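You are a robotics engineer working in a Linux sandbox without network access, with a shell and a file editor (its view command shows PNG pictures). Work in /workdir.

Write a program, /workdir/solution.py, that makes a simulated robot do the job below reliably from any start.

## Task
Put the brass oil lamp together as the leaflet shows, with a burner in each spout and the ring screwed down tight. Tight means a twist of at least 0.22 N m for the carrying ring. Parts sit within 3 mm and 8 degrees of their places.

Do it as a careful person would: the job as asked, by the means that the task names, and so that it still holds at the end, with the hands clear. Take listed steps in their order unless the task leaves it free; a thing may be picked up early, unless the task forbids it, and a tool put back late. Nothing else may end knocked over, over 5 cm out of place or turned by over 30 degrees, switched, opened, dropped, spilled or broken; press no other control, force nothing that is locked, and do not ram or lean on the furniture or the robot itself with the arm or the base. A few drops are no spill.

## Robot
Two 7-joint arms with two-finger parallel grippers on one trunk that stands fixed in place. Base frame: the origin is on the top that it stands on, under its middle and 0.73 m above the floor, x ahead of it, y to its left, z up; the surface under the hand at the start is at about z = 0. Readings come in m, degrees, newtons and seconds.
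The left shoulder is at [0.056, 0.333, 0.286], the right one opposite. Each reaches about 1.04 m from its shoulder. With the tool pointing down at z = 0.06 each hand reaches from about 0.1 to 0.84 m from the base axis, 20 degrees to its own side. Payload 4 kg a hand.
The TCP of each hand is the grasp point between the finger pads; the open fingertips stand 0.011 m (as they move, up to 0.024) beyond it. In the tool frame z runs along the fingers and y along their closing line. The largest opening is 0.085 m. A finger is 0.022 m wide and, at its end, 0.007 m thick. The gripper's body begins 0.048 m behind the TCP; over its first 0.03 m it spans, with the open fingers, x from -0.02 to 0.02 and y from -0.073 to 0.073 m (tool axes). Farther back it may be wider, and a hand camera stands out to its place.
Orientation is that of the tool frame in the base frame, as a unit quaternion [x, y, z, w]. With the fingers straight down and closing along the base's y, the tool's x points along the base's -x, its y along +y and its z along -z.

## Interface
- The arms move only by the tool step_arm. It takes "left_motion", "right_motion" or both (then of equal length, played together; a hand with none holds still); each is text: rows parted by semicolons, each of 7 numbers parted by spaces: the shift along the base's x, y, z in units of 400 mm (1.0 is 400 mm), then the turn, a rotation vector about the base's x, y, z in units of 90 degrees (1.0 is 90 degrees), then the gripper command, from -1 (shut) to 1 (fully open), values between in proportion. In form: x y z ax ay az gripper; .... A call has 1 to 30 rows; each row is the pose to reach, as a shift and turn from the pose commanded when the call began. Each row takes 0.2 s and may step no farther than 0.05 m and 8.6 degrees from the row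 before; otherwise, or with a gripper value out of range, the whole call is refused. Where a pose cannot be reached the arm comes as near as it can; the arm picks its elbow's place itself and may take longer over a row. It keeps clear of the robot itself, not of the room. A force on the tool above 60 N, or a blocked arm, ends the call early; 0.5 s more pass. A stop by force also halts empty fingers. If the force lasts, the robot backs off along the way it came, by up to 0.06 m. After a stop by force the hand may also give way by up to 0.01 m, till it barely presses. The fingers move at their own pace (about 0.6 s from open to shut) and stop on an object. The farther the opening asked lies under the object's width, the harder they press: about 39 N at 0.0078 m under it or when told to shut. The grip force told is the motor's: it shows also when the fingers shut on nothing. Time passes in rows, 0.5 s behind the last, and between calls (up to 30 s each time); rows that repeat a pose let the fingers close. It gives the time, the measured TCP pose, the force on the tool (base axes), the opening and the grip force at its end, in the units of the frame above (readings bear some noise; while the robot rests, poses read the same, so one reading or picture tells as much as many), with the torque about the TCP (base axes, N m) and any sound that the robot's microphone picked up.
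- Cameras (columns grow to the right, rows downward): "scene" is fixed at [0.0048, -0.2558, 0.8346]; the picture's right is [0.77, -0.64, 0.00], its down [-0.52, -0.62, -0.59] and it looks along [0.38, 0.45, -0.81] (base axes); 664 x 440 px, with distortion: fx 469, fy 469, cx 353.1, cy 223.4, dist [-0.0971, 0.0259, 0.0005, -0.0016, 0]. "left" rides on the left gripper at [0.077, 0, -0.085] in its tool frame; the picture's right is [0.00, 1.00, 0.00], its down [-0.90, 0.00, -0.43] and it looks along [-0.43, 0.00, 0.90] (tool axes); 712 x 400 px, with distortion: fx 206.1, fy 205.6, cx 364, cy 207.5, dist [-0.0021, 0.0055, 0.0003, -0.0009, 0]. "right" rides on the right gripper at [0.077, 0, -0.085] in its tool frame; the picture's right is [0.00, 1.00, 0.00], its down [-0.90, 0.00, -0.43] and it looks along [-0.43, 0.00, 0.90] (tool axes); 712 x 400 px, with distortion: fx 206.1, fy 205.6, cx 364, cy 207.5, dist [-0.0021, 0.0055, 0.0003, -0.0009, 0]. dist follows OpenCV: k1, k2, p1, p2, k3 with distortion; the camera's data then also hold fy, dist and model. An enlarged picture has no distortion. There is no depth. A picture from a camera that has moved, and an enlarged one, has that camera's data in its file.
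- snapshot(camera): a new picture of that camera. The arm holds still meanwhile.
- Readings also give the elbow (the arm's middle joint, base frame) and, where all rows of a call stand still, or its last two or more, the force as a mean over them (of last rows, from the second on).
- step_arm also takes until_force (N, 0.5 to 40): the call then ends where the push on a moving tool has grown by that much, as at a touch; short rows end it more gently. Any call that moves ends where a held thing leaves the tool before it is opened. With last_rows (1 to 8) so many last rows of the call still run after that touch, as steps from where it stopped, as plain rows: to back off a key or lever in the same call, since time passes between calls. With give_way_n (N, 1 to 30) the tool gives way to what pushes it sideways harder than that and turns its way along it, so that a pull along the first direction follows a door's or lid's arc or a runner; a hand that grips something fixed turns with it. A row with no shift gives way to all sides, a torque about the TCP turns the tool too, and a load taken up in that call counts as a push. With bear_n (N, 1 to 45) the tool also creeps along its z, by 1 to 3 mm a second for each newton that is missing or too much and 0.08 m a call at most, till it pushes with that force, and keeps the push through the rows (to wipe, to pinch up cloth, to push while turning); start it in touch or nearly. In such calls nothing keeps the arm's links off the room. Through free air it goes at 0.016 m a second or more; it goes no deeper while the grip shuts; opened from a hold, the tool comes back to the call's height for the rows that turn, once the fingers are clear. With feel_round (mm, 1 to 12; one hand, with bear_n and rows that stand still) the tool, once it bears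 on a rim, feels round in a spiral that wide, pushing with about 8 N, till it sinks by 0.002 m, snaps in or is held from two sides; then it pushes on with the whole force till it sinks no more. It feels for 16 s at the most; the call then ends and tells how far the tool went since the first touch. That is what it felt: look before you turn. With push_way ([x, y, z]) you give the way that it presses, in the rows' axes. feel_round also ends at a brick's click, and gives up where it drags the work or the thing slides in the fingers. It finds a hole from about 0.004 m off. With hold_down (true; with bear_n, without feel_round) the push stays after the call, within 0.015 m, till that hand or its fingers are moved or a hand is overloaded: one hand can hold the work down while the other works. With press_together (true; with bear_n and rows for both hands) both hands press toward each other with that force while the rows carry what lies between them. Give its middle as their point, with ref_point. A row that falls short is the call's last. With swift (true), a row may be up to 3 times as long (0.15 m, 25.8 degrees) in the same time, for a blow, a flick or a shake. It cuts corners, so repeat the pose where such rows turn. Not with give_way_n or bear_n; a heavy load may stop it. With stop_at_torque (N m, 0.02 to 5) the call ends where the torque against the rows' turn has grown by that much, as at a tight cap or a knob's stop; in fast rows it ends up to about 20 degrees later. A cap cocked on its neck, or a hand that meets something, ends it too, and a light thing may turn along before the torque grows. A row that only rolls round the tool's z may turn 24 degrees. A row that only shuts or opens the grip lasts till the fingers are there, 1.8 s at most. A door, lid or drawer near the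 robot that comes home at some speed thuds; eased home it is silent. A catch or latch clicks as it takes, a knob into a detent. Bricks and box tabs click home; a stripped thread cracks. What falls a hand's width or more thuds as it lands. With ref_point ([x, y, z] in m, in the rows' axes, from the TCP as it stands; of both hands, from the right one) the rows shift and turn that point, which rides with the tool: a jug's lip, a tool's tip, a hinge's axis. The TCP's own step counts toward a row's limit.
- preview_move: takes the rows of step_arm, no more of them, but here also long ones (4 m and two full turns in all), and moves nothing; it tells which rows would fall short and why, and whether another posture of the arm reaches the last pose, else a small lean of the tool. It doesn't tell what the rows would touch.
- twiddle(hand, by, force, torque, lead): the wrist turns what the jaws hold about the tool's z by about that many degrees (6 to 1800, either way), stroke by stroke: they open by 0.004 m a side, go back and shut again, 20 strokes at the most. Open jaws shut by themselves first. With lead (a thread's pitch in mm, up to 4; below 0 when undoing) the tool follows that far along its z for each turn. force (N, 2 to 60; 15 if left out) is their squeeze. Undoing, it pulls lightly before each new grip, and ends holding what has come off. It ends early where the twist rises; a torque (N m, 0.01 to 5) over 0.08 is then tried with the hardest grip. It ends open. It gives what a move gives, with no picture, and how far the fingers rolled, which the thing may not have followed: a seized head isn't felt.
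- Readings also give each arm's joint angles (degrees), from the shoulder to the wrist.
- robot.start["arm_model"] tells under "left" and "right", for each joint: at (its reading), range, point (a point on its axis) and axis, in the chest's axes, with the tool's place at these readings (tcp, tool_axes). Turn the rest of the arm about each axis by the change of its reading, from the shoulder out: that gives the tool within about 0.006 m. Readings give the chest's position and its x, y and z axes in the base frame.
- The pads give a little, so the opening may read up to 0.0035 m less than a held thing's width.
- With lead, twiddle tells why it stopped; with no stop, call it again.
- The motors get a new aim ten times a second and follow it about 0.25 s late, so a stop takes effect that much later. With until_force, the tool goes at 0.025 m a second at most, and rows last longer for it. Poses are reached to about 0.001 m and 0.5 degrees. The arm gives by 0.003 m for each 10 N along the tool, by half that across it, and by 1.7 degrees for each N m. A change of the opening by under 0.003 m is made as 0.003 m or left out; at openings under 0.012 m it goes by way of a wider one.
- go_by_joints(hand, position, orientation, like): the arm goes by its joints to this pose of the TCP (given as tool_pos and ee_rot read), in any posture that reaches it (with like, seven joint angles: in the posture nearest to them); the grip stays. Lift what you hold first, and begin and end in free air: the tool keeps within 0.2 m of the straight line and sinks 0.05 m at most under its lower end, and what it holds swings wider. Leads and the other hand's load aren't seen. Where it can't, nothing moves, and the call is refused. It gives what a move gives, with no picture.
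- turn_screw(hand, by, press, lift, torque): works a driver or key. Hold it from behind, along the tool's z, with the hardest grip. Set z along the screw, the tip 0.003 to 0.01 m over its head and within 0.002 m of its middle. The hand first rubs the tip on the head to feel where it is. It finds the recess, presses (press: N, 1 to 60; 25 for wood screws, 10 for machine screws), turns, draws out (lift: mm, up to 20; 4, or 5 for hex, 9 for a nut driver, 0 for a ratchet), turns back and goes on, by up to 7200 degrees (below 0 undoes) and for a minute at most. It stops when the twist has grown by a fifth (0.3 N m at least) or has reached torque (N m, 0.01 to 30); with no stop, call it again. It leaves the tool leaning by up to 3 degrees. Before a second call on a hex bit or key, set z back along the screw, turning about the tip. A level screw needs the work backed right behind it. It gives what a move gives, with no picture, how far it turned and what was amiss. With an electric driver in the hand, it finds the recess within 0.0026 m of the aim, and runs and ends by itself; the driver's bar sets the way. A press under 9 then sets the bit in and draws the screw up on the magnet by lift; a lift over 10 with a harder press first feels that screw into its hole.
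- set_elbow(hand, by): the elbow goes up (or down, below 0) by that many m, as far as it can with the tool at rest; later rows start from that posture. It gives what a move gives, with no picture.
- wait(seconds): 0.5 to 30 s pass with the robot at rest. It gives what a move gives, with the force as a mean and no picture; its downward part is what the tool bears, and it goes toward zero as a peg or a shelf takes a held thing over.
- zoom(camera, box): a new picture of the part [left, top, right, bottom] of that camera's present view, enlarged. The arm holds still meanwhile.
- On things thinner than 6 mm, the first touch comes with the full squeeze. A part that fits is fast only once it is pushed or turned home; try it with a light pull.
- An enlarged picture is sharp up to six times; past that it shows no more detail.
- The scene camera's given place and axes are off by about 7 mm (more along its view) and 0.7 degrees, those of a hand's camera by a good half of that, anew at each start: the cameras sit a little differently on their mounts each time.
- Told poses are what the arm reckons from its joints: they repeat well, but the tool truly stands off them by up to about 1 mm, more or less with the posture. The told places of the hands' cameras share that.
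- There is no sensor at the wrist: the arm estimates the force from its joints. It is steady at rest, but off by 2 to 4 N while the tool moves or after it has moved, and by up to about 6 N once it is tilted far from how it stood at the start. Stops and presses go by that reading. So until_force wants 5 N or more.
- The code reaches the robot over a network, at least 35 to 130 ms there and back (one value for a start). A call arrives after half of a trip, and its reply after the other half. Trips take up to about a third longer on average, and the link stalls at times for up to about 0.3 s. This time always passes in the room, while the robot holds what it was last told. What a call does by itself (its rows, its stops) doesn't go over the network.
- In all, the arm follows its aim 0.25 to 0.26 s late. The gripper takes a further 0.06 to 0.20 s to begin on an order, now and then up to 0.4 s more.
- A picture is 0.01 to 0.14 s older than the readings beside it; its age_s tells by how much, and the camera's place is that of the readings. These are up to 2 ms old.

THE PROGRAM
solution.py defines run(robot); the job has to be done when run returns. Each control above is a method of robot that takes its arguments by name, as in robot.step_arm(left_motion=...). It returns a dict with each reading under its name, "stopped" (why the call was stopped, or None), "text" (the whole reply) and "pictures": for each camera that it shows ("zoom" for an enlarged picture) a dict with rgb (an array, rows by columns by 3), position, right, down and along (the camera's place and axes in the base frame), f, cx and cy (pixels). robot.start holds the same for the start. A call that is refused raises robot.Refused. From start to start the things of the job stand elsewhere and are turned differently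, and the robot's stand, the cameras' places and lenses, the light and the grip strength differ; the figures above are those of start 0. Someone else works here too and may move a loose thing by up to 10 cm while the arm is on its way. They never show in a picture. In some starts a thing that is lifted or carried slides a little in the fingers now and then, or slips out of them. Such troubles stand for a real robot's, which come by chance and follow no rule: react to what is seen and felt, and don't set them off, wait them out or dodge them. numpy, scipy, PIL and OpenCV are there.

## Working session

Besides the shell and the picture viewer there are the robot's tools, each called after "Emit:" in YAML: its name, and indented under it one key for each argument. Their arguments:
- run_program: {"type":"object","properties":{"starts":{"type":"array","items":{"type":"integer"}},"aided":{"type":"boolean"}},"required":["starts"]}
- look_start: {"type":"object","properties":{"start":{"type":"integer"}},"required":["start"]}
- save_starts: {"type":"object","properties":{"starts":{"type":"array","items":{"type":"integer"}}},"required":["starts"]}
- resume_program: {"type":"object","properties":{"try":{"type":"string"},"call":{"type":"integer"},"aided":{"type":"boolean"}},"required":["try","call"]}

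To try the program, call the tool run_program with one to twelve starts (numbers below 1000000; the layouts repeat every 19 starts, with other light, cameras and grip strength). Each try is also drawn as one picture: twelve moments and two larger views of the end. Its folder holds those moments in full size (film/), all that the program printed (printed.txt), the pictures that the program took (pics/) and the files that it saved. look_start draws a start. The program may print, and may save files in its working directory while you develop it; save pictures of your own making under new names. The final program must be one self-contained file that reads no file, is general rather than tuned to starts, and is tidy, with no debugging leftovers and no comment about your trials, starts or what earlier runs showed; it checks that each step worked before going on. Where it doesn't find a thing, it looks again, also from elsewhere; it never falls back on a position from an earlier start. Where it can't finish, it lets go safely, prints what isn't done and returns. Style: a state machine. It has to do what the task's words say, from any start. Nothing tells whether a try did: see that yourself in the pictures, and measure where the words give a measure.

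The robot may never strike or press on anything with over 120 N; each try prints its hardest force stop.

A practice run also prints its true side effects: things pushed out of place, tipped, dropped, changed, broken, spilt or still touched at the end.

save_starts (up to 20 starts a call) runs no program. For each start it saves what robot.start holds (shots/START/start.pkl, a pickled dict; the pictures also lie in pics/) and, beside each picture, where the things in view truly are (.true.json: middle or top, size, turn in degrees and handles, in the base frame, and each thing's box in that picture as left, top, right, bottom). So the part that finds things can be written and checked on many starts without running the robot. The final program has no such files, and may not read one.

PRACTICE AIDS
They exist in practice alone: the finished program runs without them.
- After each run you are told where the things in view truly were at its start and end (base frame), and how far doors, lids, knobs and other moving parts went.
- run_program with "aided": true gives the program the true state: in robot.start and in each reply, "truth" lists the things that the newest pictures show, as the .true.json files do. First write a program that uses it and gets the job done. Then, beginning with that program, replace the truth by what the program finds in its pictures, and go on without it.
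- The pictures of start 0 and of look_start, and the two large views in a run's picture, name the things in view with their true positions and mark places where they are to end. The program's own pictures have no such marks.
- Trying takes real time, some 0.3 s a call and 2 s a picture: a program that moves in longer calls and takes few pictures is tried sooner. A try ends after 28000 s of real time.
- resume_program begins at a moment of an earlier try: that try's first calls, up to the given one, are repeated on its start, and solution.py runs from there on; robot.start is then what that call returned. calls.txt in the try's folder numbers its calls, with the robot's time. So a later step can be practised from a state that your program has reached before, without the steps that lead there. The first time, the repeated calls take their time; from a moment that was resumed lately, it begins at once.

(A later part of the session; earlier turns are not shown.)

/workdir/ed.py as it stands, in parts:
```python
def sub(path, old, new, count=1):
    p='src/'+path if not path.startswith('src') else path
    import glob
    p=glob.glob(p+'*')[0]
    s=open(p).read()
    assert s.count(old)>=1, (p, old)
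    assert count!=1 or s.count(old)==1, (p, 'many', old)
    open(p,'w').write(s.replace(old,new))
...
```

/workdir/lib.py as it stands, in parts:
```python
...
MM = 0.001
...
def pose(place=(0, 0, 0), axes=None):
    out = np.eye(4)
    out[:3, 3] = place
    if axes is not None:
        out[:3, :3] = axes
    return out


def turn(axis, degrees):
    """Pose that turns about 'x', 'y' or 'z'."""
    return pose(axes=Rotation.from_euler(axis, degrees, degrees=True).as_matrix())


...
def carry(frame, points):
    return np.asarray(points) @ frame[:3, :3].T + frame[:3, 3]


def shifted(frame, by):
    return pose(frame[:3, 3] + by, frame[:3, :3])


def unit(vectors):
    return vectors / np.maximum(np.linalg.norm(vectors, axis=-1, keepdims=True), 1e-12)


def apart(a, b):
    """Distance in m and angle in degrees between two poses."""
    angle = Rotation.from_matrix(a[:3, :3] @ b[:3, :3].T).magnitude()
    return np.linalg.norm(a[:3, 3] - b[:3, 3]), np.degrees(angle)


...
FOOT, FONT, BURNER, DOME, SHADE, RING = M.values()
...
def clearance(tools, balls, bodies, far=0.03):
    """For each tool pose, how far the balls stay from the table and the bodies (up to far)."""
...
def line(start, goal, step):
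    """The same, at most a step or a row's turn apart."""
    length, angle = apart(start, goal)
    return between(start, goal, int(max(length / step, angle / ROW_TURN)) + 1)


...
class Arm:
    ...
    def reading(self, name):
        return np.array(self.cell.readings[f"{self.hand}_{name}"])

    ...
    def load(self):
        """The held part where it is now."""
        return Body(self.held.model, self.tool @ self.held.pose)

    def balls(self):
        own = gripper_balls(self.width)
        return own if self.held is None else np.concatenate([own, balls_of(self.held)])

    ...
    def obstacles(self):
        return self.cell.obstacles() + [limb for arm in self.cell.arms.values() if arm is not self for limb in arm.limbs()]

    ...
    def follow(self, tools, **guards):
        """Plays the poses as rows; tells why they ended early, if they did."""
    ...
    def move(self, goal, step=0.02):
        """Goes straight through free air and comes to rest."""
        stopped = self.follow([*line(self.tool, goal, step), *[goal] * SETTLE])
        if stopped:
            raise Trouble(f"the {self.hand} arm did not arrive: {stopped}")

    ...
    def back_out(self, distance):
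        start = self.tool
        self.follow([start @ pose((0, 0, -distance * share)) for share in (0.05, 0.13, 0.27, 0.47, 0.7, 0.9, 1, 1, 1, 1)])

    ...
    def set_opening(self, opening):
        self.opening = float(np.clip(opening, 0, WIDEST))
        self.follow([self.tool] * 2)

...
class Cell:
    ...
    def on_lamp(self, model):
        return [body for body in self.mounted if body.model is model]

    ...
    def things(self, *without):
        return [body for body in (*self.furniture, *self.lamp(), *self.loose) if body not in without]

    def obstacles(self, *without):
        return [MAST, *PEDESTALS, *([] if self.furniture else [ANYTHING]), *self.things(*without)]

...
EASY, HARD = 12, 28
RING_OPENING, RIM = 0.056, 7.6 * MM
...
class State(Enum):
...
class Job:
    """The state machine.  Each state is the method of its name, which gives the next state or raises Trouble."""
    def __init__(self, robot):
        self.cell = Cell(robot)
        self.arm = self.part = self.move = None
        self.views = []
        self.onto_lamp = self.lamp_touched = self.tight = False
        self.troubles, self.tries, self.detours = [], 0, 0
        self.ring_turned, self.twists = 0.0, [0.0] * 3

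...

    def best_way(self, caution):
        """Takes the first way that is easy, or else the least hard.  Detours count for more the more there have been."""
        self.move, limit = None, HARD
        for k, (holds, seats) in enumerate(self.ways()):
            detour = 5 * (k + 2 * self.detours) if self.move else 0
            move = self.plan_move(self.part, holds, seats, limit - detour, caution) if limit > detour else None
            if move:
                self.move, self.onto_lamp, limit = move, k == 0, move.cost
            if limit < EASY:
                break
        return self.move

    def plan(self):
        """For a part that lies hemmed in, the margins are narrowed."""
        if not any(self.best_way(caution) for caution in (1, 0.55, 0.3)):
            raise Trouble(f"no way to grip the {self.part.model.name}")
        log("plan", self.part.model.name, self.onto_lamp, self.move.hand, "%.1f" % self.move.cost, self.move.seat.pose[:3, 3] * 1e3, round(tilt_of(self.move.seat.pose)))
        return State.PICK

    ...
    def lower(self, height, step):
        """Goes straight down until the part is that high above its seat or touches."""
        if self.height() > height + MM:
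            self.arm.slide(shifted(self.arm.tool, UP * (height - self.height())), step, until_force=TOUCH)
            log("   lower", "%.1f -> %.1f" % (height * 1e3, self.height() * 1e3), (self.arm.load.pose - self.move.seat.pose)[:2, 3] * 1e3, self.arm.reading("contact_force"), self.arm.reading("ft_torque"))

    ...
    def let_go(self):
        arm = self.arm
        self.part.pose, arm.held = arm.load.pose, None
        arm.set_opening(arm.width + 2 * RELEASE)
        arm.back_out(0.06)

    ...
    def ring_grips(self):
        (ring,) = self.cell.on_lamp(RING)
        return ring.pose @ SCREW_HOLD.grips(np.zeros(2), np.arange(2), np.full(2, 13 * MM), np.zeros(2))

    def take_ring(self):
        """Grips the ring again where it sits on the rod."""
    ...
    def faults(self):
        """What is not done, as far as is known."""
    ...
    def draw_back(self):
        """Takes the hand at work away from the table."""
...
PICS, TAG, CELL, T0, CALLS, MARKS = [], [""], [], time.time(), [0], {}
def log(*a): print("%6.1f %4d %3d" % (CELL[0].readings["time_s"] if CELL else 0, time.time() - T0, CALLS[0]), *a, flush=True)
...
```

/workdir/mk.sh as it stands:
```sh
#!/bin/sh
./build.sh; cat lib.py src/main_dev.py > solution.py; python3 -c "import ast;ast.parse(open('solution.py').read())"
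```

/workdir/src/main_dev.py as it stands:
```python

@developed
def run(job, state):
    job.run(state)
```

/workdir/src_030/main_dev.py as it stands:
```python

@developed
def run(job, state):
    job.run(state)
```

```bash
cd /workdir && cat src/m5_grips.py; cat fake.py | head -80; cat /tmp/rep.py
```

```text
# ---------------------------------------------------------------- choosing a grip

PLAY = 7 * MM
RELEASE = 5 * MM
STAND_OFF = 0.07
LIFT = {FONT: 0.035, BURNER: 0.021, DOME: 0.035, SHADE: 0.035, RING: 0.035}
SLIDE = 9 * MM


@dataclass
class Hold:
    """A stretch of a part that the pads can squeeze (mm): its ends, the closing direction and the width.

    With straight, the fingers have to come along the part's axis.
    """
    start: tuple
    end: tuple
    across: tuple
    width: float
    cost: float = 0.0
    straight: bool = False

    @property
    def middle(self):
        return np.add(self.start, self.end) * MM / 2

    def grips(self, tilt, flip, depth, side):
        """Tool poses in the part's frame, with the stretch's middle that deep between the pads and that far aside."""
        across = unit(np.array(self.across, float))
        down = np.array([1.0, 0.0, 0.0]) if across[2] else -UP
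        frame = pose(self.middle, np.c_[np.cross(across, down), across, down])
        grips = frame @ turns("y", tilt) @ turns("z", 180 * flip)
        grips[:, :3, 3] += side[:, None] * grips[:, :3, 0] + (depth[:, None] - fingertip(self.width * MM)) * grips[:, :3, 2]
        return grips

    def covered(self, grips):
        """Share of the stretch that lies well between the pads."""
        points = (np.linspace(self.start, self.end, 9) * MM - grips[:, None, :3, 3]) @ grips[:, :3, :3]
        depth = fingertip(self.width * MM) - points[..., 2]
        return ramp(np.minimum(np.minimum(depth, 0.037 - depth), 0.011 - np.abs(points[..., 0])), 0, 4 * MM).mean(1)


HOLDS = {
    FONT: [Hold((0, 0, 14), (0, 0, 31), (1, 1, 0), 52)],
    BURNER: [Hold((0, 0, 15), (0, 0, 26), (0, 1, 0), 16), Hold((0, 0, 17), (0, 0, 17), (0, 0, 1), 34, 3)],
    DOME: [Hold((0, 0, 20), (0, 0, 33), (0, 1, 0), 24), Hold((-6, 0, 20), (6, 0, 20), (0, 0, 1), 40, 3)],
    SHADE: [Hold((0, 0, 4), (0, 0, 24), (0, 1, 0), 26), Hold((63.6, 0, 27), (63.6, 0, 43), (1, 0, 0), 2, 2),
            Hold((0, -8, 12), (0, 8, 12), (0, 0, 1), 24, 3)],
    RING: [Hold((0, -4, 42), (0, 4, 42), (1, 0, 0), 44), Hold((0, -4, 32), (0, 4, 32), (0, 0, 1), 64, 3),
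           Hold((0, 0, 6), (0, 0, 19), (1, 0, 0), 19, 3), Hold((0, 0, 46), (0, 0, 63), (0, 1, 0), 8, 3)],
}
SCREW_HOLD = Hold((0, 0, 46), (0, 0, 63), (0, 1, 0), 8, straight=True)


def spins(angles, folds):
    """Turns about z by the nearest angles at which a thing with so many folds repeats."""
    return turns("z", np.round(angles * folds / 360) * 360 / folds if folds else angles)


@dataclass
class Seat:
    """Where a part is to go.  entry: how far above that it first meets its guide.

    folds: at how many turns about the vertical it may sit (0: at any).  hover: how far above the entry it is aimed.
    """
    pose: np.ndarray
    entry: float = 0.0
    folds: int = 0
    hover: float = 0.025

    def spun(self, angles):
        return pose(self.pose[:3, 3]) @ spins(angles, self.folds) @ pose(axes=self.pose[:3, :3])


@dataclass
class Plan:
    """How to move a part: by which hand, from where and to where.

    grip and pinch are the tool's pose and the spot where the pads bear, in the part's frame.
    width is the part's there, and play the room on either side as the fingers come.
    """
    cost: float
    hand: str
    width: float
    play: float
    grip: np.ndarray
    pinch: np.ndarray
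    origin: np.ndarray
    seat: Seat


def wary_balls(width, rough, caution):
    """The gripper, swollen the more the farther from its tips.  With rough, only its outermost corners."""
    width = min(width, WIDEST)
    balls = gripper_balls(width).copy()
    balls[:, 3] += 0.05 * caution * (fingertip(width) - balls[:, 2])
    if not rough:
        return balls
    ways = unit(np.array([(x, y, z) for x in (-1, 1) for y in (-1, 1) for z in (-1, 0.5, 1.2, 5)]))
    tips = (balls[:, 3] < 2 * MM) & (np.abs(balls[:, 0]) > 9 * MM)
    return balls[np.union1d((ways @ balls[:, :3].T + balls[:, 3]).argmax(1), np.flatnonzero(tips))]


def gap(tools, width, bodies, rough=False, caution=1.0):
    """How near the gripper comes to anything at this opening."""
    return clearance(tools, wary_balls(width, rough, caution), bodies, 6 * MM)


def gap_at_seat(tools, width, seat, bodies):
    """The same on the way down to a seat and, opened, on the way back."""
    return np.min([gap(tools @ pose((0, 0, -back)), width + 2 * RELEASE, bodies) for back in (0, 0.025, 0.06)]
                  + [gap(pose(UP * rise) @ tools, width, bodies) for rise in np.arange(seat.entry + seat.hover, 0, -0.022)], axis=0)


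def gap_cost(gaps):
    return 5 * ramp(gaps, 4.5 * MM, 0) ** 2 + 30 * np.sqrt(np.maximum(1 - gaps / MM, 0))


class GripSearch:
    """Random search for a grip by one hold that suits both the part's present place and its seat.

    A candidate is a row of tilt, flip, depth, side, the spin at the part and the spin at the seat.
    caution scales the margins that the gripper keeps on its way to the part.
    """

    def __init__(self, part, hold, seat, others, arms, caution):
        self.part, self.hold, self.seat, self.arms, self.caution = part, hold, seat, arms, caution
        self.width, self.play = hold.width * MM, PLAY * caution
        self.others = [body for body in others if body is not part]

    def poses(self, rows):
        """The grips before and after their spin, and the part at its seat."""
        bare = self.hold.grips(*rows[:, :4].T)
        return bare, spins(rows[:, 4], self.part.model.folds) @ bare, self.seat.spun(rows[:, 5])

    def gaps(self, picks, places, rough):
        """How near the gripper comes to anything, at the part and at the seat."""
        shut, wide = self.width, self.width + 2 * self.play
        checks = [(picks, wide, self.others), (picks, shut, self.others), (picks, shut + 2 * min(RELEASE, self.play), [self.part])]
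        if not rough:
            checks += [(picks @ pose((0, 0, -back)), wide, [*self.others, self.part]) for back in (0.025, 0.06)]
            checks += [(pose(UP * rise) @ picks, shut, self.others) for rise in LIFT[self.part.model] * np.array([0.5, 1])]
        at_seat = gap(places, shut, self.others, rough) if rough else gap_at_seat(places, shut, self.seat, self.others)
        return np.array([np.min([gap(*check, rough, self.caution) for check in checks], axis=0), at_seat])

    def costs(self, rows, rough):
        """Cost of each candidate for each hand.  A good grip would still hold if the part slid down a little."""
        bare, grips, seats = self.poses(rows)
        ends = np.array([self.part.pose @ grips, seats @ grips])
        leans, covered = np.degrees(np.arccos(np.clip(-ends[:, :, 2, 2], -1, 1))), self.hold.covered(bare)
        bare[:, :3, 3] += SLIDE * np.einsum("nij,nj->ni", bare[:, :3, :3], ends[1, :, 2, :3])
        reserve, gaps = self.hold.covered(bare), self.gaps(*ends, rough)
        costs = (self.hold.cost + 12 * (1 - covered) ** 2 + 60 * ramp(covered, 0.4, 0) + 2 * (1 - reserve) + (rows[:, 3] / 0.011) ** 2
                 + 1.5 * ramp(-ends[1, :, 2, 0], 0.3, 0.9) + (np.square(leans / 60) + 30 * ramp(leans, 86, 110)).sum(0)
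                 + gap_cost(gaps).sum(0))
        if rough:
            return costs[None]
        return np.array([costs + (arm.reluctance(ends) + np.minimum(strain_along(hand, ends[:, :, None]).min(-1), 30)).sum(0)
                         for hand, arm in self.arms.items()])

    def evolve(self, rows, keeps, rough, rng):
        """Keeps the best of several kinds and varies them, a few times over; gives rows and costs, the best first."""
        steps = [0, 0, 3 * MM, 0, 25, 50] if self.hold.straight else [10, 0, 3 * MM, 3 * MM, 25, 50]
        costs = self.costs(rows, rough).min(0)
        for keep, spread in zip(keeps, np.geomspace(1, 0.3, len(keeps))):
            kinds = np.c_[rows[:, 0] // 45, rows[:, 1], rows[:, 4:] % 360 // 90]
            order = varied_best(-costs, kinds, 4)[:keep]
            young = np.repeat(rows[order], 6, axis=0)
            young += rng.normal(size=young.shape) * (rng.random(young.shape) < 0.5) * spread * steps
            rows, costs = np.concatenate([rows[order], young]), np.r_[costs[order], self.costs(young, rough).min(0)]
        order = varied_best(-costs, np.c_[rows[:, 1], rows[:, [0, 4, 5]] % 360 // (15, 45, 45)], 4)
        return rows[order], costs[order]

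    def best(self, limit, rng):
        """The best plan, if it costs less than the limit."""
        rows = rng.uniform([-180, 0, 0, -0.01, 0, 0], [180, 2, 0.02, 0.01, 360, 360], (4000, 6))
        rows[:, 1] //= 1
        rows[:, [0, 3]] *= not self.hold.straight
        rows, costs = self.evolve(rows, (200, 200, 200, 200, 200), True, rng)
        if costs[0] > limit + 3:
            return None
        rows, costs = self.evolve(rows[:200], (24, 18, 12, 8, 5), False, rng)
        _, (grip,), (seat,) = self.poses(rows[:1])
        hand = HANDS[self.costs(rows[:1], False).argmin()]
        log("   grip", self.part.model.name, self.hold.width, "cost %.1f" % costs[0], hand, "gap", self.gaps((self.part.pose @ grip)[None], (seat @ grip)[None], False).ravel() * 1e3, np.round(rows[0] * [1, 1, 1e3, 1e3, 1, 1]), "cover %.2f" % self.hold.covered(self.poses(rows[:1])[0])[0])
        pinch = carry(spins(rows[:1, 4], self.part.model.folds)[0], self.hold.middle)
        plan = Plan(costs[0], hand, self.width, self.play, grip, pinch, self.part.pose, replace(self.seat, pose=seat))
        return plan if plan.cost < limit else None


def plan_move(part, holds, seats, others, arms, limit, caution, rng):
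    """A cheap way to bring the part to one of the seats, or None if all cost more than the limit."""
    best = None
    for hold in holds:
        for seat in seats:
            if best is None or best.cost > hold.cost + 9:
                best = GripSearch(part, hold, seat, others, arms, caution).best(best.cost if best else limit, rng) or best
    return best


def ranked_seats(arm, seats, others, wrist=None):
    """The seats, each at a few spins that suit the part as it is held, with their costs; the best first.

    wrist: the angle that the last joint should be near.
    """
    options = []
    for rank, seat in enumerate(seats):
        angles = np.arange(0, 360, 360 / (seat.folds or 48))
        poses = seat.spun(angles)
        tools = poses @ inverse(arm.held.pose)
        strain = strain_along(arm.hand, np.stack([pose(UP * (seat.entry + 0.03)) @ tools, tools], 1))
        joints = postures(arm.hand, tools)[0]
        if wrist is not None:
            strain = strain + np.abs(joints[..., 6] * JOINT_SIGNS[arm.hand][6] - wrist) / 15
        costs = (strain + np.abs(joints - arm.reading("joint angles"))[..., 3:].sum(-1) / 120).min(1) + 0.4 * rank
        costs += gap_cost(gap_at_seat(tools, max(arm.held_width, 0), seat, others) + MM)
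        options += [(replace(seat, pose=poses[k]), costs[k]) for k in varied_best(-costs, angles[:, None] // 45, 30)[:3]]
    return sorted(options, key=lambda option: option[1])
"""kinematic dry run of the whole job from the first CHOOSE of a run"""
from dev import *
import lib,sys,time,collections
class Fake:
    class Refused(Exception): pass
    def __init__(s,r): s.r=dict(r);s.start=s.r;s.job=None
    def put(s,hand,q,T=None):
        F,pl,_=linkage(hand,q[None]);T=F[0] if T is None else T
        s.r.update({f'{hand}_joint angles':q,f'{hand}_tool_pos':T[:3,3]-s.job.cell.arms[hand].bias,f'{hand}_ee_rot':Rotation.from_matrix(T[:3,:3]).as_quat(),f'{hand}_elbow':pl[0,3]})
    def step_arm(s,**a):
        hand='left' if 'left_motion' in a else 'right';arm=s.job.cell.arms[hand];T=arm.tool
        rows=np.array([r.split() for r in a[hand+'_motion'].split(';')],float)
        tools=[pose(T[:3,3]+r[:3]*.4,Rotation.from_rotvec(r[3:6]*90,degrees=True).as_matrix()@T[:3,:3]) for r in rows]
        for p,q in zip([T]+tools,tools):
            l,g=apart(p,q);assert l<0.05 and g<8.6 or 1 and print('LONG ROW',l,g) is None
        path=through([T,T]+tools,between,3);tr=track(hand,arm.reading('joint angles'),path[None])[0]
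        bad=np.flatnonzero(np.isnan(tr[3:,0]));k=bad[0]+2 if len(bad) else len(tr)-1
        if arm.held: STAT['carry rows']+=len(rows);STAT['top']=max(STAT['top'],int(path[:,2,3].max()*1e3))
        if not a.get('until_force') and len(rows)>2:
            c=clearance(path[::2],arm.balls(),arm.obstacles())
            if c.min()<min(c[0],c[-1],0)-2*MM: print('COLLISION',TAG[0],c.min(),c[0],c[-1]);STAT['collision']+=1
        s.put(hand,tr[k] if np.isfinite(tr[k,0]) else arm.reading('joint angles'),path[k])
        w=(rows[-1,6]+1)/2*WIDEST
        s.r[hand+'_width']=w if w>1e-4 else s.job.move.width-MM
        s.r['time_s']+=0.5+0.2*len(rows)
        return dict(s.r,stopped=None)
    def go_by_joints(s,hand,position,orientation,like):
        STAT['jump held' if s.job.cell.arms[hand].held else 'jump']+=1
        s.put(hand,np.array(like),pose(position,Rotation.from_quat(orientation).as_matrix()));s.r['time_s']+=7;return dict(s.r,stopped=None)
STAT=collections.Counter()
class Dummy:
    def __init__(s,arm): s.eye=(arm.tool@LENS)[:3,3]
Arm.look=lambda s,*a,**k:Dummy(s)
Cell.check_surroundings=lambda *a:None
Cell.follow_part=lambda *a:None
Cell.follow_lamp=lambda *a:np.eye(4)
Cell.inspect=lambda s,part:s.close_views(s.use_for(part),part,2)
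Cell.read_lamp=lambda s,arm:s.close_views(arm,s.foot,3)
Cell.survey=lambda s,x:[(s.use(a.hand).rise(),[a.travel(shifted(pointing(180),(x,y*a.side,HIGH))) for x,y in STATIONS]) for a in sorted(s.arms.values(),key=lambda arm:arm is not s.active)]
Job.see_load=lambda s:True
Job.sighting_poses=lambda s,h,f:[h]
lib.fit_pose=lambda views,body,*a,**k:(body,1.0)
def lower(s,h,step): s.arm.slide(shifted(s.arm.tool,UP*(max(h,5*MM if s.screwing else 0)-s.height())),0.01,until_force=7)
Job.lower=lower
def screw(s):
    arm=s.arm;print('ring wrist',round(arm.wrist));s.tight=True;s.cell.mounted[-1].pose=s.cell.seats(RING)[0].pose;arm.set_opening(RING_OPENING);arm.back_out(0.07);return State.CHECK
Job.screw=screw
def sot(s):
    s.arm.home_in(s.tool_above_seat(s.move.seat.entry+3*MM));s.lower(0,MM);return True
Job.set_on_thread=sot
def dry(run,seed=0,scene=None,at='CHOOSE'):
    keys=[k for k in pickle.load(open(f'runs/{run}/marks.pkl','rb')) if k[1]==at]
    j=mark(run,*keys[0]);f=Fake(j.cell.readings);f.job=j;j.cell.robot=f;j.cell.rng=np.random.default_rng(seed)
    for k,v in Cell(f).__dict__.items(): j.cell.__dict__.setdefault(k,v)
    for k,v in Job(f).__dict__.items(): j.__dict__.setdefault(k,v)
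    for a in j.cell.arms.values():
        for k,v in Arm(j.cell,a.hand).__dict__.items(): a.__dict__.setdefault(k,v)
    # settle rough poses onto the truth
    V=pickle.load(open(f'runs/{run}/views.pkl','rb'))
    for b in j.cell.loose:
        if b.model is BURNER and V[0]['truth'] and at=='CHOOSE':
            t=truth_of(V[0],'burner',b.middle);R=turn('z',j.cell.rng.uniform(0,360))@turn('y',t['tilt'])
            b.pose=shifted(R,np.array(t['centre'])-R[:3,:3]@BURNER.middle)
    if scene: scene(j)
    lib.CELL[:]=[j.cell];STAT.clear();out=sys.stdout;t=time.time();lib.checkpoint=lambda *a:None
    sys.stdout=open(f'/tmp/dry_{run}_{seed}.txt','w')
    try: j.run(State.CHOOSE)
    finally: sys.stdout.close();sys.stdout=out
    print(run,seed,'%ds real %ds sim'%(time.time()-t,f.r['time_s']),len(j.cell.mounted),dict(STAT),j.troubles,flush=True)
if __name__=='__main__':
    for a in sys.argv[1:]:
        run,_,seed=a.partition(':');dry(run,int(seed or 0))
from fake import *
import fake
for run in sys.argv[1:]:
  for k in range(4):
    for kind in (0,1):
        def scene(j):
            b=j.cell.on_lamp(BURNER)[k];j.cell.mounted.remove(b);j.cell.loose.append(b);j.troubles=[]
            sh=j.cell.on_lamp(SHADE)[0];out=unit((b.pose-j.cell.foot.pose)[:3,3]*(1,1,0));under=abs(out@sh.pose[:3,0])>0.7
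            az=np.degrees(np.arctan2(out[1],out[0]))
            if kind==0: b.pose=pose(b.pose[:3,3])@turn('z',az+25)@LEANING[0]
            else: b.pose=pose(j.cell.free_spots(b)[0]+UP*8*MM)@turn('z',az*3)@turn('y',90)
            print('under' if under else 'free ','az %4d'%az,('lean ','table')[kind],end=' ')
            for a in j.cell.arms.values(): a.setbacks=[]
        dry(run,k*2+kind,scene,'CHECK')
```

```bash
cd /workdir && export PYTHONPATH=$PYTHONPATH:/workdir && cat ed.py && python - <<'EOF'
from ed import *
sub('m7','''        self.troubles, self.tries, self.detours = [], 0, 0
''','''        self.troubles, self.tries, self.detours, self.dead_ends = [], 0, 0, 0
''')
sub('m7','''    def best_way(self, caution):
        """Takes the first way that is easy, or else the least hard.  Detours count for more the more there have been."""
        self.move, limit = None, HARD
''','''    def best_way(self, caution, limit):
        """Takes the first way that is easy, or else the least hard.  Detours count for more the more there have been."""
        self.move = None
''')
sub('m7','''        """For a part that lies hemmed in, the margins are narrowed."""
        if not any(self.best_way(caution) for caution in (1, 0.55, 0.3)):
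''','''        """For a part that lies hemmed in, the margins are narrowed; after a dead end, the fingers may graze things."""
        attempts = [(1, HARD), (0.55, HARD), (0.3, HARD + 20 * min(self.dead_ends, 2))]
        if not any(self.best_way(*attempt) for attempt in attempts):
            self.dead_ends += 1
''')
EOF
cat > src/main_exp.py <<'EOF'

def burners(cell):
    return [(b["yaw"], b["tilt"], b["centre"][2]) for b in cell.readings.get("truth") or [] if "wick" in b["name"]]

def change(old, now):
    if len(old) != len(now): return "n%d" % len(now)
    d = [abs((y[0] - x[0] + 180) % 360 - 180) + abs(y[1] - x[1]) for x, y in zip(old, now) if x[2] > 0.1]
    return "%.0f" % max(d + [0])

def regrips(job):
    cell, rng = job.cell, np.random.default_rng(1)
    job.take_ring(); arm = job.arm; TAG[0] = "EXP"
    grip = min(job.ring_grips(), key=lambda grip: apart(grip, arm.tool)[1])
    for k in range(120):
        v = k % 4
        arm.opening = 0.03
        arm.follow([arm.tool] * 3 + [grip @ pose((0, rng.uniform(-0.7, 0.7) * MM, 0))] * 4)
        old = burners(cell)
        for opening in ((0,), (0.006,), (0.014, 0), (0.014, 0.006))[v]:
            arm.set_opening(opening)
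        log("EXP", "ABCD"[v], change(old, burners(cell)), arm.reading("gripper_force"), arm.width, arm.reading("contact_force"))
    arm.set_opening(RING_OPENING); arm.back_out(0.07)

def fall(job, k):
    cell = job.cell
    b = cell.on_lamp(BURNER)[k]; cell.mounted.remove(b); cell.loose.append(b)
    log("SCENE", k, b.pose[:3, 3] * 1e3)
    state = State.CHOOSE
    while state is not State.AIM:
        TAG[0] = state.name; log("==", state.name)
        state = getattr(job, state.name.lower())()
    arm = job.arm
    out = unit((arm.load.pose - cell.foot.pose)[:3, 3] * (1, 1, 0))
    ways = [carry(turn("z", a), out) * 0.021 for a in (0, 60, -60, 90, -90)]
    way = max(ways, key=lambda w: min(clearance(line(arm.tool, shifted(arm.tool, w), 0.005), arm.balls(), arm.obstacles()).min(), 0.004) + cell.rng.random() * 1e-4)
    arm.move(shifted(arm.tool, way)); job.let_go(); job.move = None
    log("DROPPED", [b["centre"] for b in cell.readings.get("truth") or [] if "wick" in b["name"]])
    job.troubles, job.dead_ends = job.troubles[:0] + [""] * 6, 0
    job.run(State.CHECK)
    log("SCENE END", len(cell.mounted), job.troubles[6:]); print("scene", k, len(cell.mounted), job.troubles[6:], file=sys.__stdout__)

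@developed
def run(job, state):
    forces = []
    plain = Job.grip_ring
    def grip_ring(self):
        plain(self); forces.append(float(self.arm.reading("gripper_force")))
    Job.grip_ring = grip_ring
    job.run(state)
    print("first pass", len(job.cell.mounted), job.faults(), job.troubles, forces[:1], [(round(t), z) for y, t, z in burners(job.cell)], file=sys.__stdout__)
    if job.faults(): return
    try:
        if forces[0] > 30:
            regrips(job); job.troubles = [""] * 6; job.run(State.CHECK)
        else:
            for k in job.cell.rng.permutation(4)[:2]:
                if not job.faults(): fall(job, k)
    except Trouble as e:
        log("scene trouble", e); print("scene trouble", e, file=sys.__stdout__); job.draw_back()
EOF
./mk.sh; cat lib.py src/main_exp.py > solution.py; rm -f resume.txt; python -c "import solution"; rm -rf runs/00* runs/01[0-6]*/pics
```

```text
def sub(path, old, new, count=1):
    p='src/'+path if not path.startswith('src') else path
    import glob
    p=glob.glob(p+'*')[0]
    s=open(p).read()
    assert s.count(old)>=1, (p, old)
    assert count!=1 or s.count(old)==1, (p, 'many', old)
    open(p,'w').write(s.replace(old,new))
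def between(path, first, last, new):
    """replaces from first up to (not including) last"""
    import glob
    p=glob.glob('src/'+path+'*')[0]; s=open(p).read()
    a=s.index(first); b=len(s) if last is None else s.index(last,a+1)
    open(p,'w').write(s[:a]+new+s[b:])
def thru(path, first, last, new):
    """replaces from first up to and including last"""
    import glob
    p=glob.glob('src/'+path+'*')[0]; s=open(p).read()
    a=s.index(first); b=s.index(last,a)+len(last)
    open(p,'w').write(s[:a]+new+s[b:])
```

Emit:
run_program:
  starts: [71,72,73,74,75,76,77,78]
  aided: true

```text
start 71: the program ran to its end; ended at 1797 s after 926 calls; force stops 0; side effects: none; picture: runs/045_start71/film.png
truly, at the start (base frame, m): lamp foot middle [0.318, -0.09, 0.111], turned 108.0 degrees; lamp font middle [0.25, 0.15, 0.039], turned -118.0 degrees; wick burner middle [0.235, -0.258, 0.023], turned -90.0 degrees; wick burner middle [0.179, -0.308, 0.017], turned 28.0 degrees; wick burner middle [0.29, -0.258, 0.023], turned -90.0 degrees; wick burner middle [0.29, -0.31, 0.023], turned -90.0 degrees; font dome middle [0.436, 0.21, 0.028], turned 175.0 degrees; shade holder middle [0.395, -0.31, 0.04], turned -90.0 degrees; carrying ring middle [0.269, -0.418, 0.012], turned -130.0 degrees; lamp leaflet middle [0.556, -0.1, 0.133], turned -90.0 degrees; burner board middle [0.335, -0.31, 0.013], turned -90.0 degrees; pegged board middle [0.335, 0.11, 0.013], turned -90.0 degrees
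truly, at the end (base frame, m): lamp foot middle [0.318, -0.089, 0.111], turned 107.0 degrees; lamp font middle [0.318, -0.09, 0.123], turned -83.0 degrees; wick burner middle [0.309, -0.025, 0.141], turned -51.0 degrees; wick burner middle [0.327, -0.155, 0.141], turned -6.0 degrees; wick burner middle [0.383, -0.082, 0.141], turned -149.0 degrees; wick burner middle [0.252, -0.098, 0.141], turned 2.0 degrees; font dome middle [0.318, -0.089, 0.166], turned 60.0 degrees; shade holder middle [0.318, -0.09, 0.21], turned 8.0 degrees; carrying ring middle [0.318, -0.089, 0.241], turned -27.0 degrees
first pass 8 [] ['pick: the ring is not where it was'] [38.7] [(0, 0.141), (0, 0.141), (0, 0.141), (0, 0.141)]
end t=1797 mounted=8 tight=True troubles=['', '', '', '', '', '']

start 72: the program ran to its end; ended at 1611 s after 853 calls; force stops 0; side effects: none; picture: runs/045_start72/film.png
truly, at the start (base frame, m): lamp foot middle [0.392, -0.122, 0.111], turned 9.0 degrees; lamp font middle [0.301, 0.109, 0.039], turned -160.0 degrees; wick burner middle [0.285, -0.308, 0.023], turned -90.0 degrees; wick burner middle [0.247, -0.383, 0.017], turned -140.0 degrees; wick burner middle [0.371, -0.238, 0.008], turned 177.0 degrees; wick burner middle [0.297, -0.502, 0.017], turned -26.0 degrees; font dome middle [0.447, 0.2, 0.016], turned 36.0 degrees; shade holder middle [0.436, -0.456, 0.031], turned 39.0 degrees; carrying ring middle [0.345, -0.353, 0.024], turned -156.0 degrees; lamp leaflet middle [0.606, -0.15, 0.133], turned -90.0 degrees; burner board middle [0.385, -0.36, 0.013], turned -90.0 degrees; pegged board middle [0.385, 0.06, 0.013], turned -90.0 degrees
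truly, at the end (base frame, m): lamp foot middle [0.392, -0.122, 0.111], turned 8.0 degrees; lamp font middle [0.392, -0.121, 0.123], turned 149.0 degrees; wick burner middle [0.427, -0.064, 0.141], turned -30.0 degrees; wick burner middle [0.359, -0.177, 0.141], turned -173.0 degrees; wick burner middle [0.45, -0.155, 0.141], turned -151.0 degrees; wick burner middle [0.336, -0.088, 0.141], turned 129.0 degrees; font dome middle [0.392, -0.122, 0.166], turned 91.0 degrees; shade holder middle [0.392, -0.122, 0.21], turned 59.0 degrees; carrying ring middle [0.392, -0.122, 0.241], turned -29.0 degrees
first pass 8 [] [] [27.3] [(0, 0.141), (0, 0.141), (0, 0.141), (0, 0.141)]
scene 1 8 ['check: a burner is not on the lamp']
scene 0 8 ['check: a burner is not on the lamp']
end t=1611 mounted=8 tight=True troubles=['', '', '', '', '', '', 'check: a burner is not on the lamp']

start 73: the program ran to its end; ended at 1667 s after 909 calls; force stops 0; side effects: none; picture: runs/045_start73/film.png
truly, at the start (base frame, m): lamp foot middle [0.329, -0.112, 0.111], turned 14.0 degrees; lamp font middle [0.241, 0.092, 0.039], turned -139.0 degrees; wick burner middle [0.33, -0.22, 0.017], turned 129.0 degrees; wick burner middle [0.152, -0.261, 0.017], turned -28.0 degrees; wick burner middle [0.29, -0.258, 0.023], turned -90.0 degrees; wick burner middle [0.287, -0.469, 0.017], turned 66.0 degrees; font dome middle [0.4, 0.141, 0.036], turned 52.0 degrees; shade holder middle [0.371, -0.329, 0.04], turned 51.0 degrees; carrying ring middle [0.265, -0.36, 0.047], turned 0.0 degrees; lamp leaflet middle [0.556, -0.1, 0.133], turned -90.0 degrees; burner board middle [0.335, -0.31, 0.013], turned -90.0 degrees; pegged board middle [0.335, 0.11, 0.013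], turned -90.0 degrees
truly, at the end (base frame, m): lamp foot middle [0.329, -0.112, 0.111], turned 13.0 degrees; lamp font middle [0.329, -0.112, 0.123], turned -115.0 degrees; wick burner middle [0.389, -0.14, 0.141], turned 122.0 degrees; wick burner middle [0.269, -0.084, 0.141], turned 93.0 degrees; wick burner middle [0.3, -0.171, 0.141], turned -108.0 degrees; wick burner middle [0.358, -0.052, 0.141], turned -125.0 degrees; font dome middle [0.329, -0.112, 0.166], turned -2.0 degrees; shade holder middle [0.329, -0.112, 0.21], turned 155.0 degrees; carrying ring middle [0.329, -0.112, 0.241], turned 156.0 degrees
first pass 8 [] [] [29.7] [(0, 0.141), (0, 0.141), (0, 0.141), (0, 0.141)]
scene 0 8 ['check: a burner is not on the lamp']
scene 2 8 ['check: a burner is not on the lamp']
end t=1667 mounted=8 tight=True troubles=['', '', '', '', '', '', 'check: a burner is not on the lamp']

start 74: the program ran to its end; ended at 1911 s after 1064 calls; force stops 0; side effects: none; picture: runs/045_start74/film.png
truly, at the start (base frame, m): lamp foot middle [0.392, -0.071, 0.111], turned 17.0 degrees; lamp font middle [0.334, 0.188, 0.039], turned -88.0 degrees; wick burner middle [0.216, -0.193, 0.008], turned 90.0 degrees; wick burner middle [0.198, -0.314, 0.017], turned 152.0 degrees; wick burner middle [0.341, -0.211, 0.023], turned -89.0 degrees; wick burner middle [0.35, -0.363, 0.017], turned -149.0 degrees; font dome middle [0.486, 0.224, 0.036], turned -22.0 degrees; shade holder middle [0.409, -0.365, 0.031], turned 82.0 degrees; carrying ring middle [0.298, -0.367, 0.008], turned -84.0 degrees; lamp leaflet middle [0.604, -0.048, 0.133], turned -89.0 degrees; burner board middle [0.386, -0.262, 0.013], turned -89.0 degrees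; pegged board middle [0.378, 0.158, 0.013], turned -89.0 degrees
truly, at the end (base frame, m): lamp foot middle [0.393, -0.071, 0.111], turned 16.0 degrees; lamp font middle [0.393, -0.071, 0.123], turned -64.0 degrees; wick burner middle [0.452, -0.042, 0.141], turned 125.0 degrees; wick burner middle [0.364, -0.011, 0.141], turned -44.0 degrees; wick burner middle [0.333, -0.099, 0.141], turned -102.0 degrees; wick burner middle [0.421, -0.13, 0.141], turned -109.0 degrees; font dome middle [0.393, -0.07, 0.166], turned -58.0 degrees; shade holder middle [0.393, -0.071, 0.21], turned 115.0 degrees; carrying ring middle [0.393, -0.071, 0.241], turned -47.0 degrees
first pass 8 [] ['release: the burner, or another part, does not sit right', 'set_down: the shade holder had to be put down'] [39.3] [(0, 0.141), (0, 0.141), (0, 0.141), (0, 0.141)]
end t=1911 mounted=8 tight=True troubles=['', '', '', '', '', '']

start 75: the program ran to its end; ended at 1694 s after 893 calls; force stops 0; side effects: none; picture: runs/045_start75/film.png
truly, at the start (base frame, m): lamp foot middle [0.296, -0.132, 0.111], turned 100.0 degrees; lamp font middle [0.246, 0.105, 0.039], turned -53.0 degrees; wick burner middle [0.235, -0.258, 0.023], turned -90.0 degrees; wick burner middle [0.124, -0.28, 0.017], turned -157.0 degrees; wick burner middle [0.29, -0.258, 0.023], turned -90.0 degrees; wick burner middle [0.279, -0.461, 0.017], turned -106.0 degrees; font dome middle [0.43, 0.184, 0.036], turned -112.0 degrees; shade holder middle [0.344, -0.375, 0.04], turned -176.0 degrees; carrying ring middle [0.291, -0.307, 0.024], turned -172.0 degrees; lamp leaflet middle [0.556, -0.1, 0.133], turned -90.0 degrees; burner board middle [0.335, -0.31, 0.013], turned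 -90.0 degrees; pegged board middle [0.335, 0.11, 0.013], turned -90.0 degrees
truly, at the end (base frame, m): lamp foot middle [0.296, -0.132, 0.111], turned 99.0 degrees; lamp font middle [0.296, -0.132, 0.123], turned -7.0 degrees; wick burner middle [0.231, -0.124, 0.141], turned -82.0 degrees; wick burner middle [0.362, -0.139, 0.141], turned 47.0 degrees; wick burner middle [0.289, -0.197, 0.141], turned -82.0 degrees; wick burner middle [0.304, -0.067, 0.141], turned 1.0 degrees; font dome middle [0.297, -0.132, 0.166], turned -149.0 degrees; shade holder middle [0.297, -0.132, 0.21], turned -97.0 degrees; carrying ring middle [0.296, -0.132, 0.241], turned -26.0 degrees
first pass 8 [] ['pick: the dome is not where it was'] [39.9] [(0, 0.141), (0, 0.141), (0, 0.141), (0, 0.141)]
end t=1693 mounted=8 tight=True troubles=['', '', '', '', '', '']

start 76: the program ran to its end; ended at 1780 s after 984 calls; force stops 0; side effects: none; picture: runs/045_start76/film.png
truly, at the start (base frame, m): lamp foot middle [0.395, 0.141, 0.111], turned -68.0 degrees; lamp font middle [0.315, 0.383, 0.039], turned -50.0 degrees; wick burner middle [0.387, 0.028, 0.017], turned -94.0 degrees; wick burner middle [0.167, -0.033, 0.017], turned 49.0 degrees; wick burner middle [0.34, -0.008, 0.023], turned -90.0 degrees; wick burner middle [0.34, -0.06, 0.023], turned -90.0 degrees; font dome middle [0.503, 0.41, 0.036], turned 105.0 degrees; shade holder middle [0.395, -0.09, 0.04], turned 93.0 degrees; carrying ring middle [0.301, -0.157, 0.013], turned 84.0 degrees; pegged board middle [0.385, 0.36, 0.013], turned -90.0 degrees; burner board middle [0.385, -0.06, 0.013], turned -90.0 degrees; lamp leaflet middle [0.606, 0.15, 0.133], turned -90.0 degrees
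truly, at the end (base frame, m): lamp foot middle [0.396, 0.141, 0.111], turned -69.0 degrees; lamp font middle [0.396, 0.141, 0.123], turned -60.0 degrees; wick burner middle [0.363, 0.198, 0.141], turned -77.0 degrees; wick burner middle [0.338, 0.108, 0.141], turned -153.0 degrees; wick burner middle [0.453, 0.174, 0.141], turned -55.0 degrees; wick burner middle [0.428, 0.084, 0.141], turned -37.0 degrees; font dome middle [0.396, 0.141, 0.166], turned 36.0 degrees; shade holder middle [0.396, 0.141, 0.21], turned 120.0 degrees; carrying ring middle [0.396, 0.141, 0.241], turned -13.0 degrees
first pass 8 [] [] [24.7] [(0, 0.141), (0, 0.141), (0, 0.141), (0, 0.141)]
scene 1 8 ['check: a burner is not on the lamp']
scene 2 8 ['check: a burner is not on the lamp', 'plan: no way to grip the burner', 'plan: no way to grip the burner', 'pick: the fingers did not get round the burner']
end t=1779 mounted=8 tight=True troubles=['', '', '', '', '', '', 'check: a burner is not on the lamp', 'plan: no way to grip the burner', 'plan: no way to grip the burner', 'pick: the fingers did not get round the burner']

start 77: the program ran to its end; ended at 1816 s after 1055 calls; force stops 0; side effects: velon burner on the floor; picture: runs/045_start77/film.png
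truly, at the start (base frame, m): lamp foot middle [0.355, -0.141, 0.111], turned -131.0 degrees; lamp font middle [0.352, 0.16, 0.025], turned -166.0 degrees; wick burner middle [0.285, -0.308, 0.023], turned -90.0 degrees; wick burner middle [0.167, -0.327, 0.017], turned 121.0 degrees; wick burner middle [0.34, -0.308, 0.023], turned -90.0 degrees; wick burner middle [0.34, -0.36, 0.023], turned -90.0 degrees; font dome middle [0.479, 0.161, 0.028], turned 121.0 degrees; shade holder middle [0.373, -0.491, 0.024], turned 162.0 degrees; carrying ring middle [0.441, -0.341, 0.024], turned 129.0 degrees; burner board middle [0.385, -0.36, 0.013], turned -90.0 degrees; lamp leaflet middle [0.606, -0.15, 0.133], turned -90.0 degrees; pegged board middle [0.385, 0.06, 0.013], turned -90.0 degrees
truly, at the end (base frame, m): lamp foot middle [0.355, -0.14, 0.111], turned -132.0 degrees; lamp font middle [0.354, -0.14, 0.123], turned -153.0 degrees; wick burner middle [0.413, -0.11, 0.141], turned -94.0 degrees; wick burner middle [-0.241, 0.578, -0.722], turned -174.0 degrees; wick burner middle [0.325, -0.081, 0.141], turned -116.0 degrees; wick burner middle [0.384, -0.199, 0.141], turned -52.0 degrees; font dome middle [0.354, -0.14, 0.166], turned 11.0 degrees; shade holder middle [0.354, -0.14, 0.21], turned -155.0 degrees; carrying ring middle [0.355, -0.14, 0.241], turned -39.0 degrees
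first pass 7 ['a burner is not on the lamp'] ['release: the burner, or another part, does not sit right', 'plan: no way to grip the burner', 'check: a burner is not on the lamp; a burner is not on the lamp', 'choose: no burner is to be seen', 'choose: no burner is to be seen', 'choose: no burner is to be seen', 'choose: no burner is to be seen', 'choose: no burner is to be seen', 'choose: no burner is to be seen', 'choose: no burner is to be seen', 'choose: no burner is to be seen', 'choose: no burner is to be seen', 'choose: no burner is to be seen', 'choose: no burner is to be seen'] [27.3] [(0, 0.141), (90, -0.722), (0, 0.141), (0, 0.141)]
end t=1815 mounted=7 tight=True troubles=['release: the burner, or another part, does not sit right', 'plan: no way to grip the burner', 'check: a burner is not on the lamp; a burner is not on the lamp', 'choose: no burner is to be seen', 'choose: no burner is to be seen', 'choose: no burner is to be seen', 'choose: no burner is to be seen', 'choose: no burner is to be seen', 'choose: no burner is to be seen', 'choose: no burner is to be seen', 'choose: no burner is to be seen', 'choose: no burner is to be seen', 'choose: no burner is to be seen', 'choose: no burner is to be seen']

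start 78: the program ran to its end; ended at 1789 s after 954 calls; force stops 0; side effects: none; picture: runs/045_start78/film.png
truly, at the start (base frame, m): lamp foot middle [0.348, -0.068, 0.111], turned -5.0 degrees; lamp font middle [0.288, 0.137, 0.039], turned 75.0 degrees; wick burner middle [0.283, -0.15, 0.008], turned -180.0 degrees; wick burner middle [0.19, -0.251, 0.017], turned 168.0 degrees; wick burner middle [0.356, -0.152, 0.008], turned 2.0 degrees; wick burner middle [0.309, -0.393, 0.017], turned -163.0 degrees; font dome middle [0.427, 0.192, 0.036], turned 150.0 degrees; shade holder middle [0.434, -0.334, 0.04], turned -103.0 degrees; carrying ring middle [0.312, -0.233, 0.024], turned 25.0 degrees; burner board middle [0.387, -0.257, 0.013], turned -89.0 degrees; lamp leaflet middle [0.604, -0.042, 0.133], turned -89.0 degrees; pegged board middle [0.378, 0.163, 0.013], turned -89.0 degrees
truly, at the end (base frame, m): lamp foot middle [0.348, -0.068, 0.111], turned -5.0 degrees; lamp font middle [0.348, -0.067, 0.123], turned 107.0 degrees; wick burner middle [0.33, -0.004, 0.141], turned -143.0 degrees; wick burner middle [0.412, -0.049, 0.141], turned -150.0 degrees; wick burner middle [0.367, -0.131, 0.141], turned -58.0 degrees; wick burner middle [0.286, -0.087, 0.141], turned 122.0 degrees; font dome middle [0.349, -0.067, 0.166], turned 148.0 degrees; shade holder middle [0.348, -0.068, 0.21], turned -74.0 degrees; carrying ring middle [0.348, -0.068, 0.241], turned -25.0 degrees
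first pass 8 [] ['release: the burner, or another part, does not sit right'] [20.8] [(0, 0.141), (0, 0.141), (0, 0.141), (0, 0.141)]
scene 0 8 ['check: a burner is not on the lamp']
scene 1 8 ['check: a burner is not on the lamp']
end t=1788 mounted=8 tight=True troubles=['', '', '', '', '', '', 'check: a burner is not on the lamp']
```

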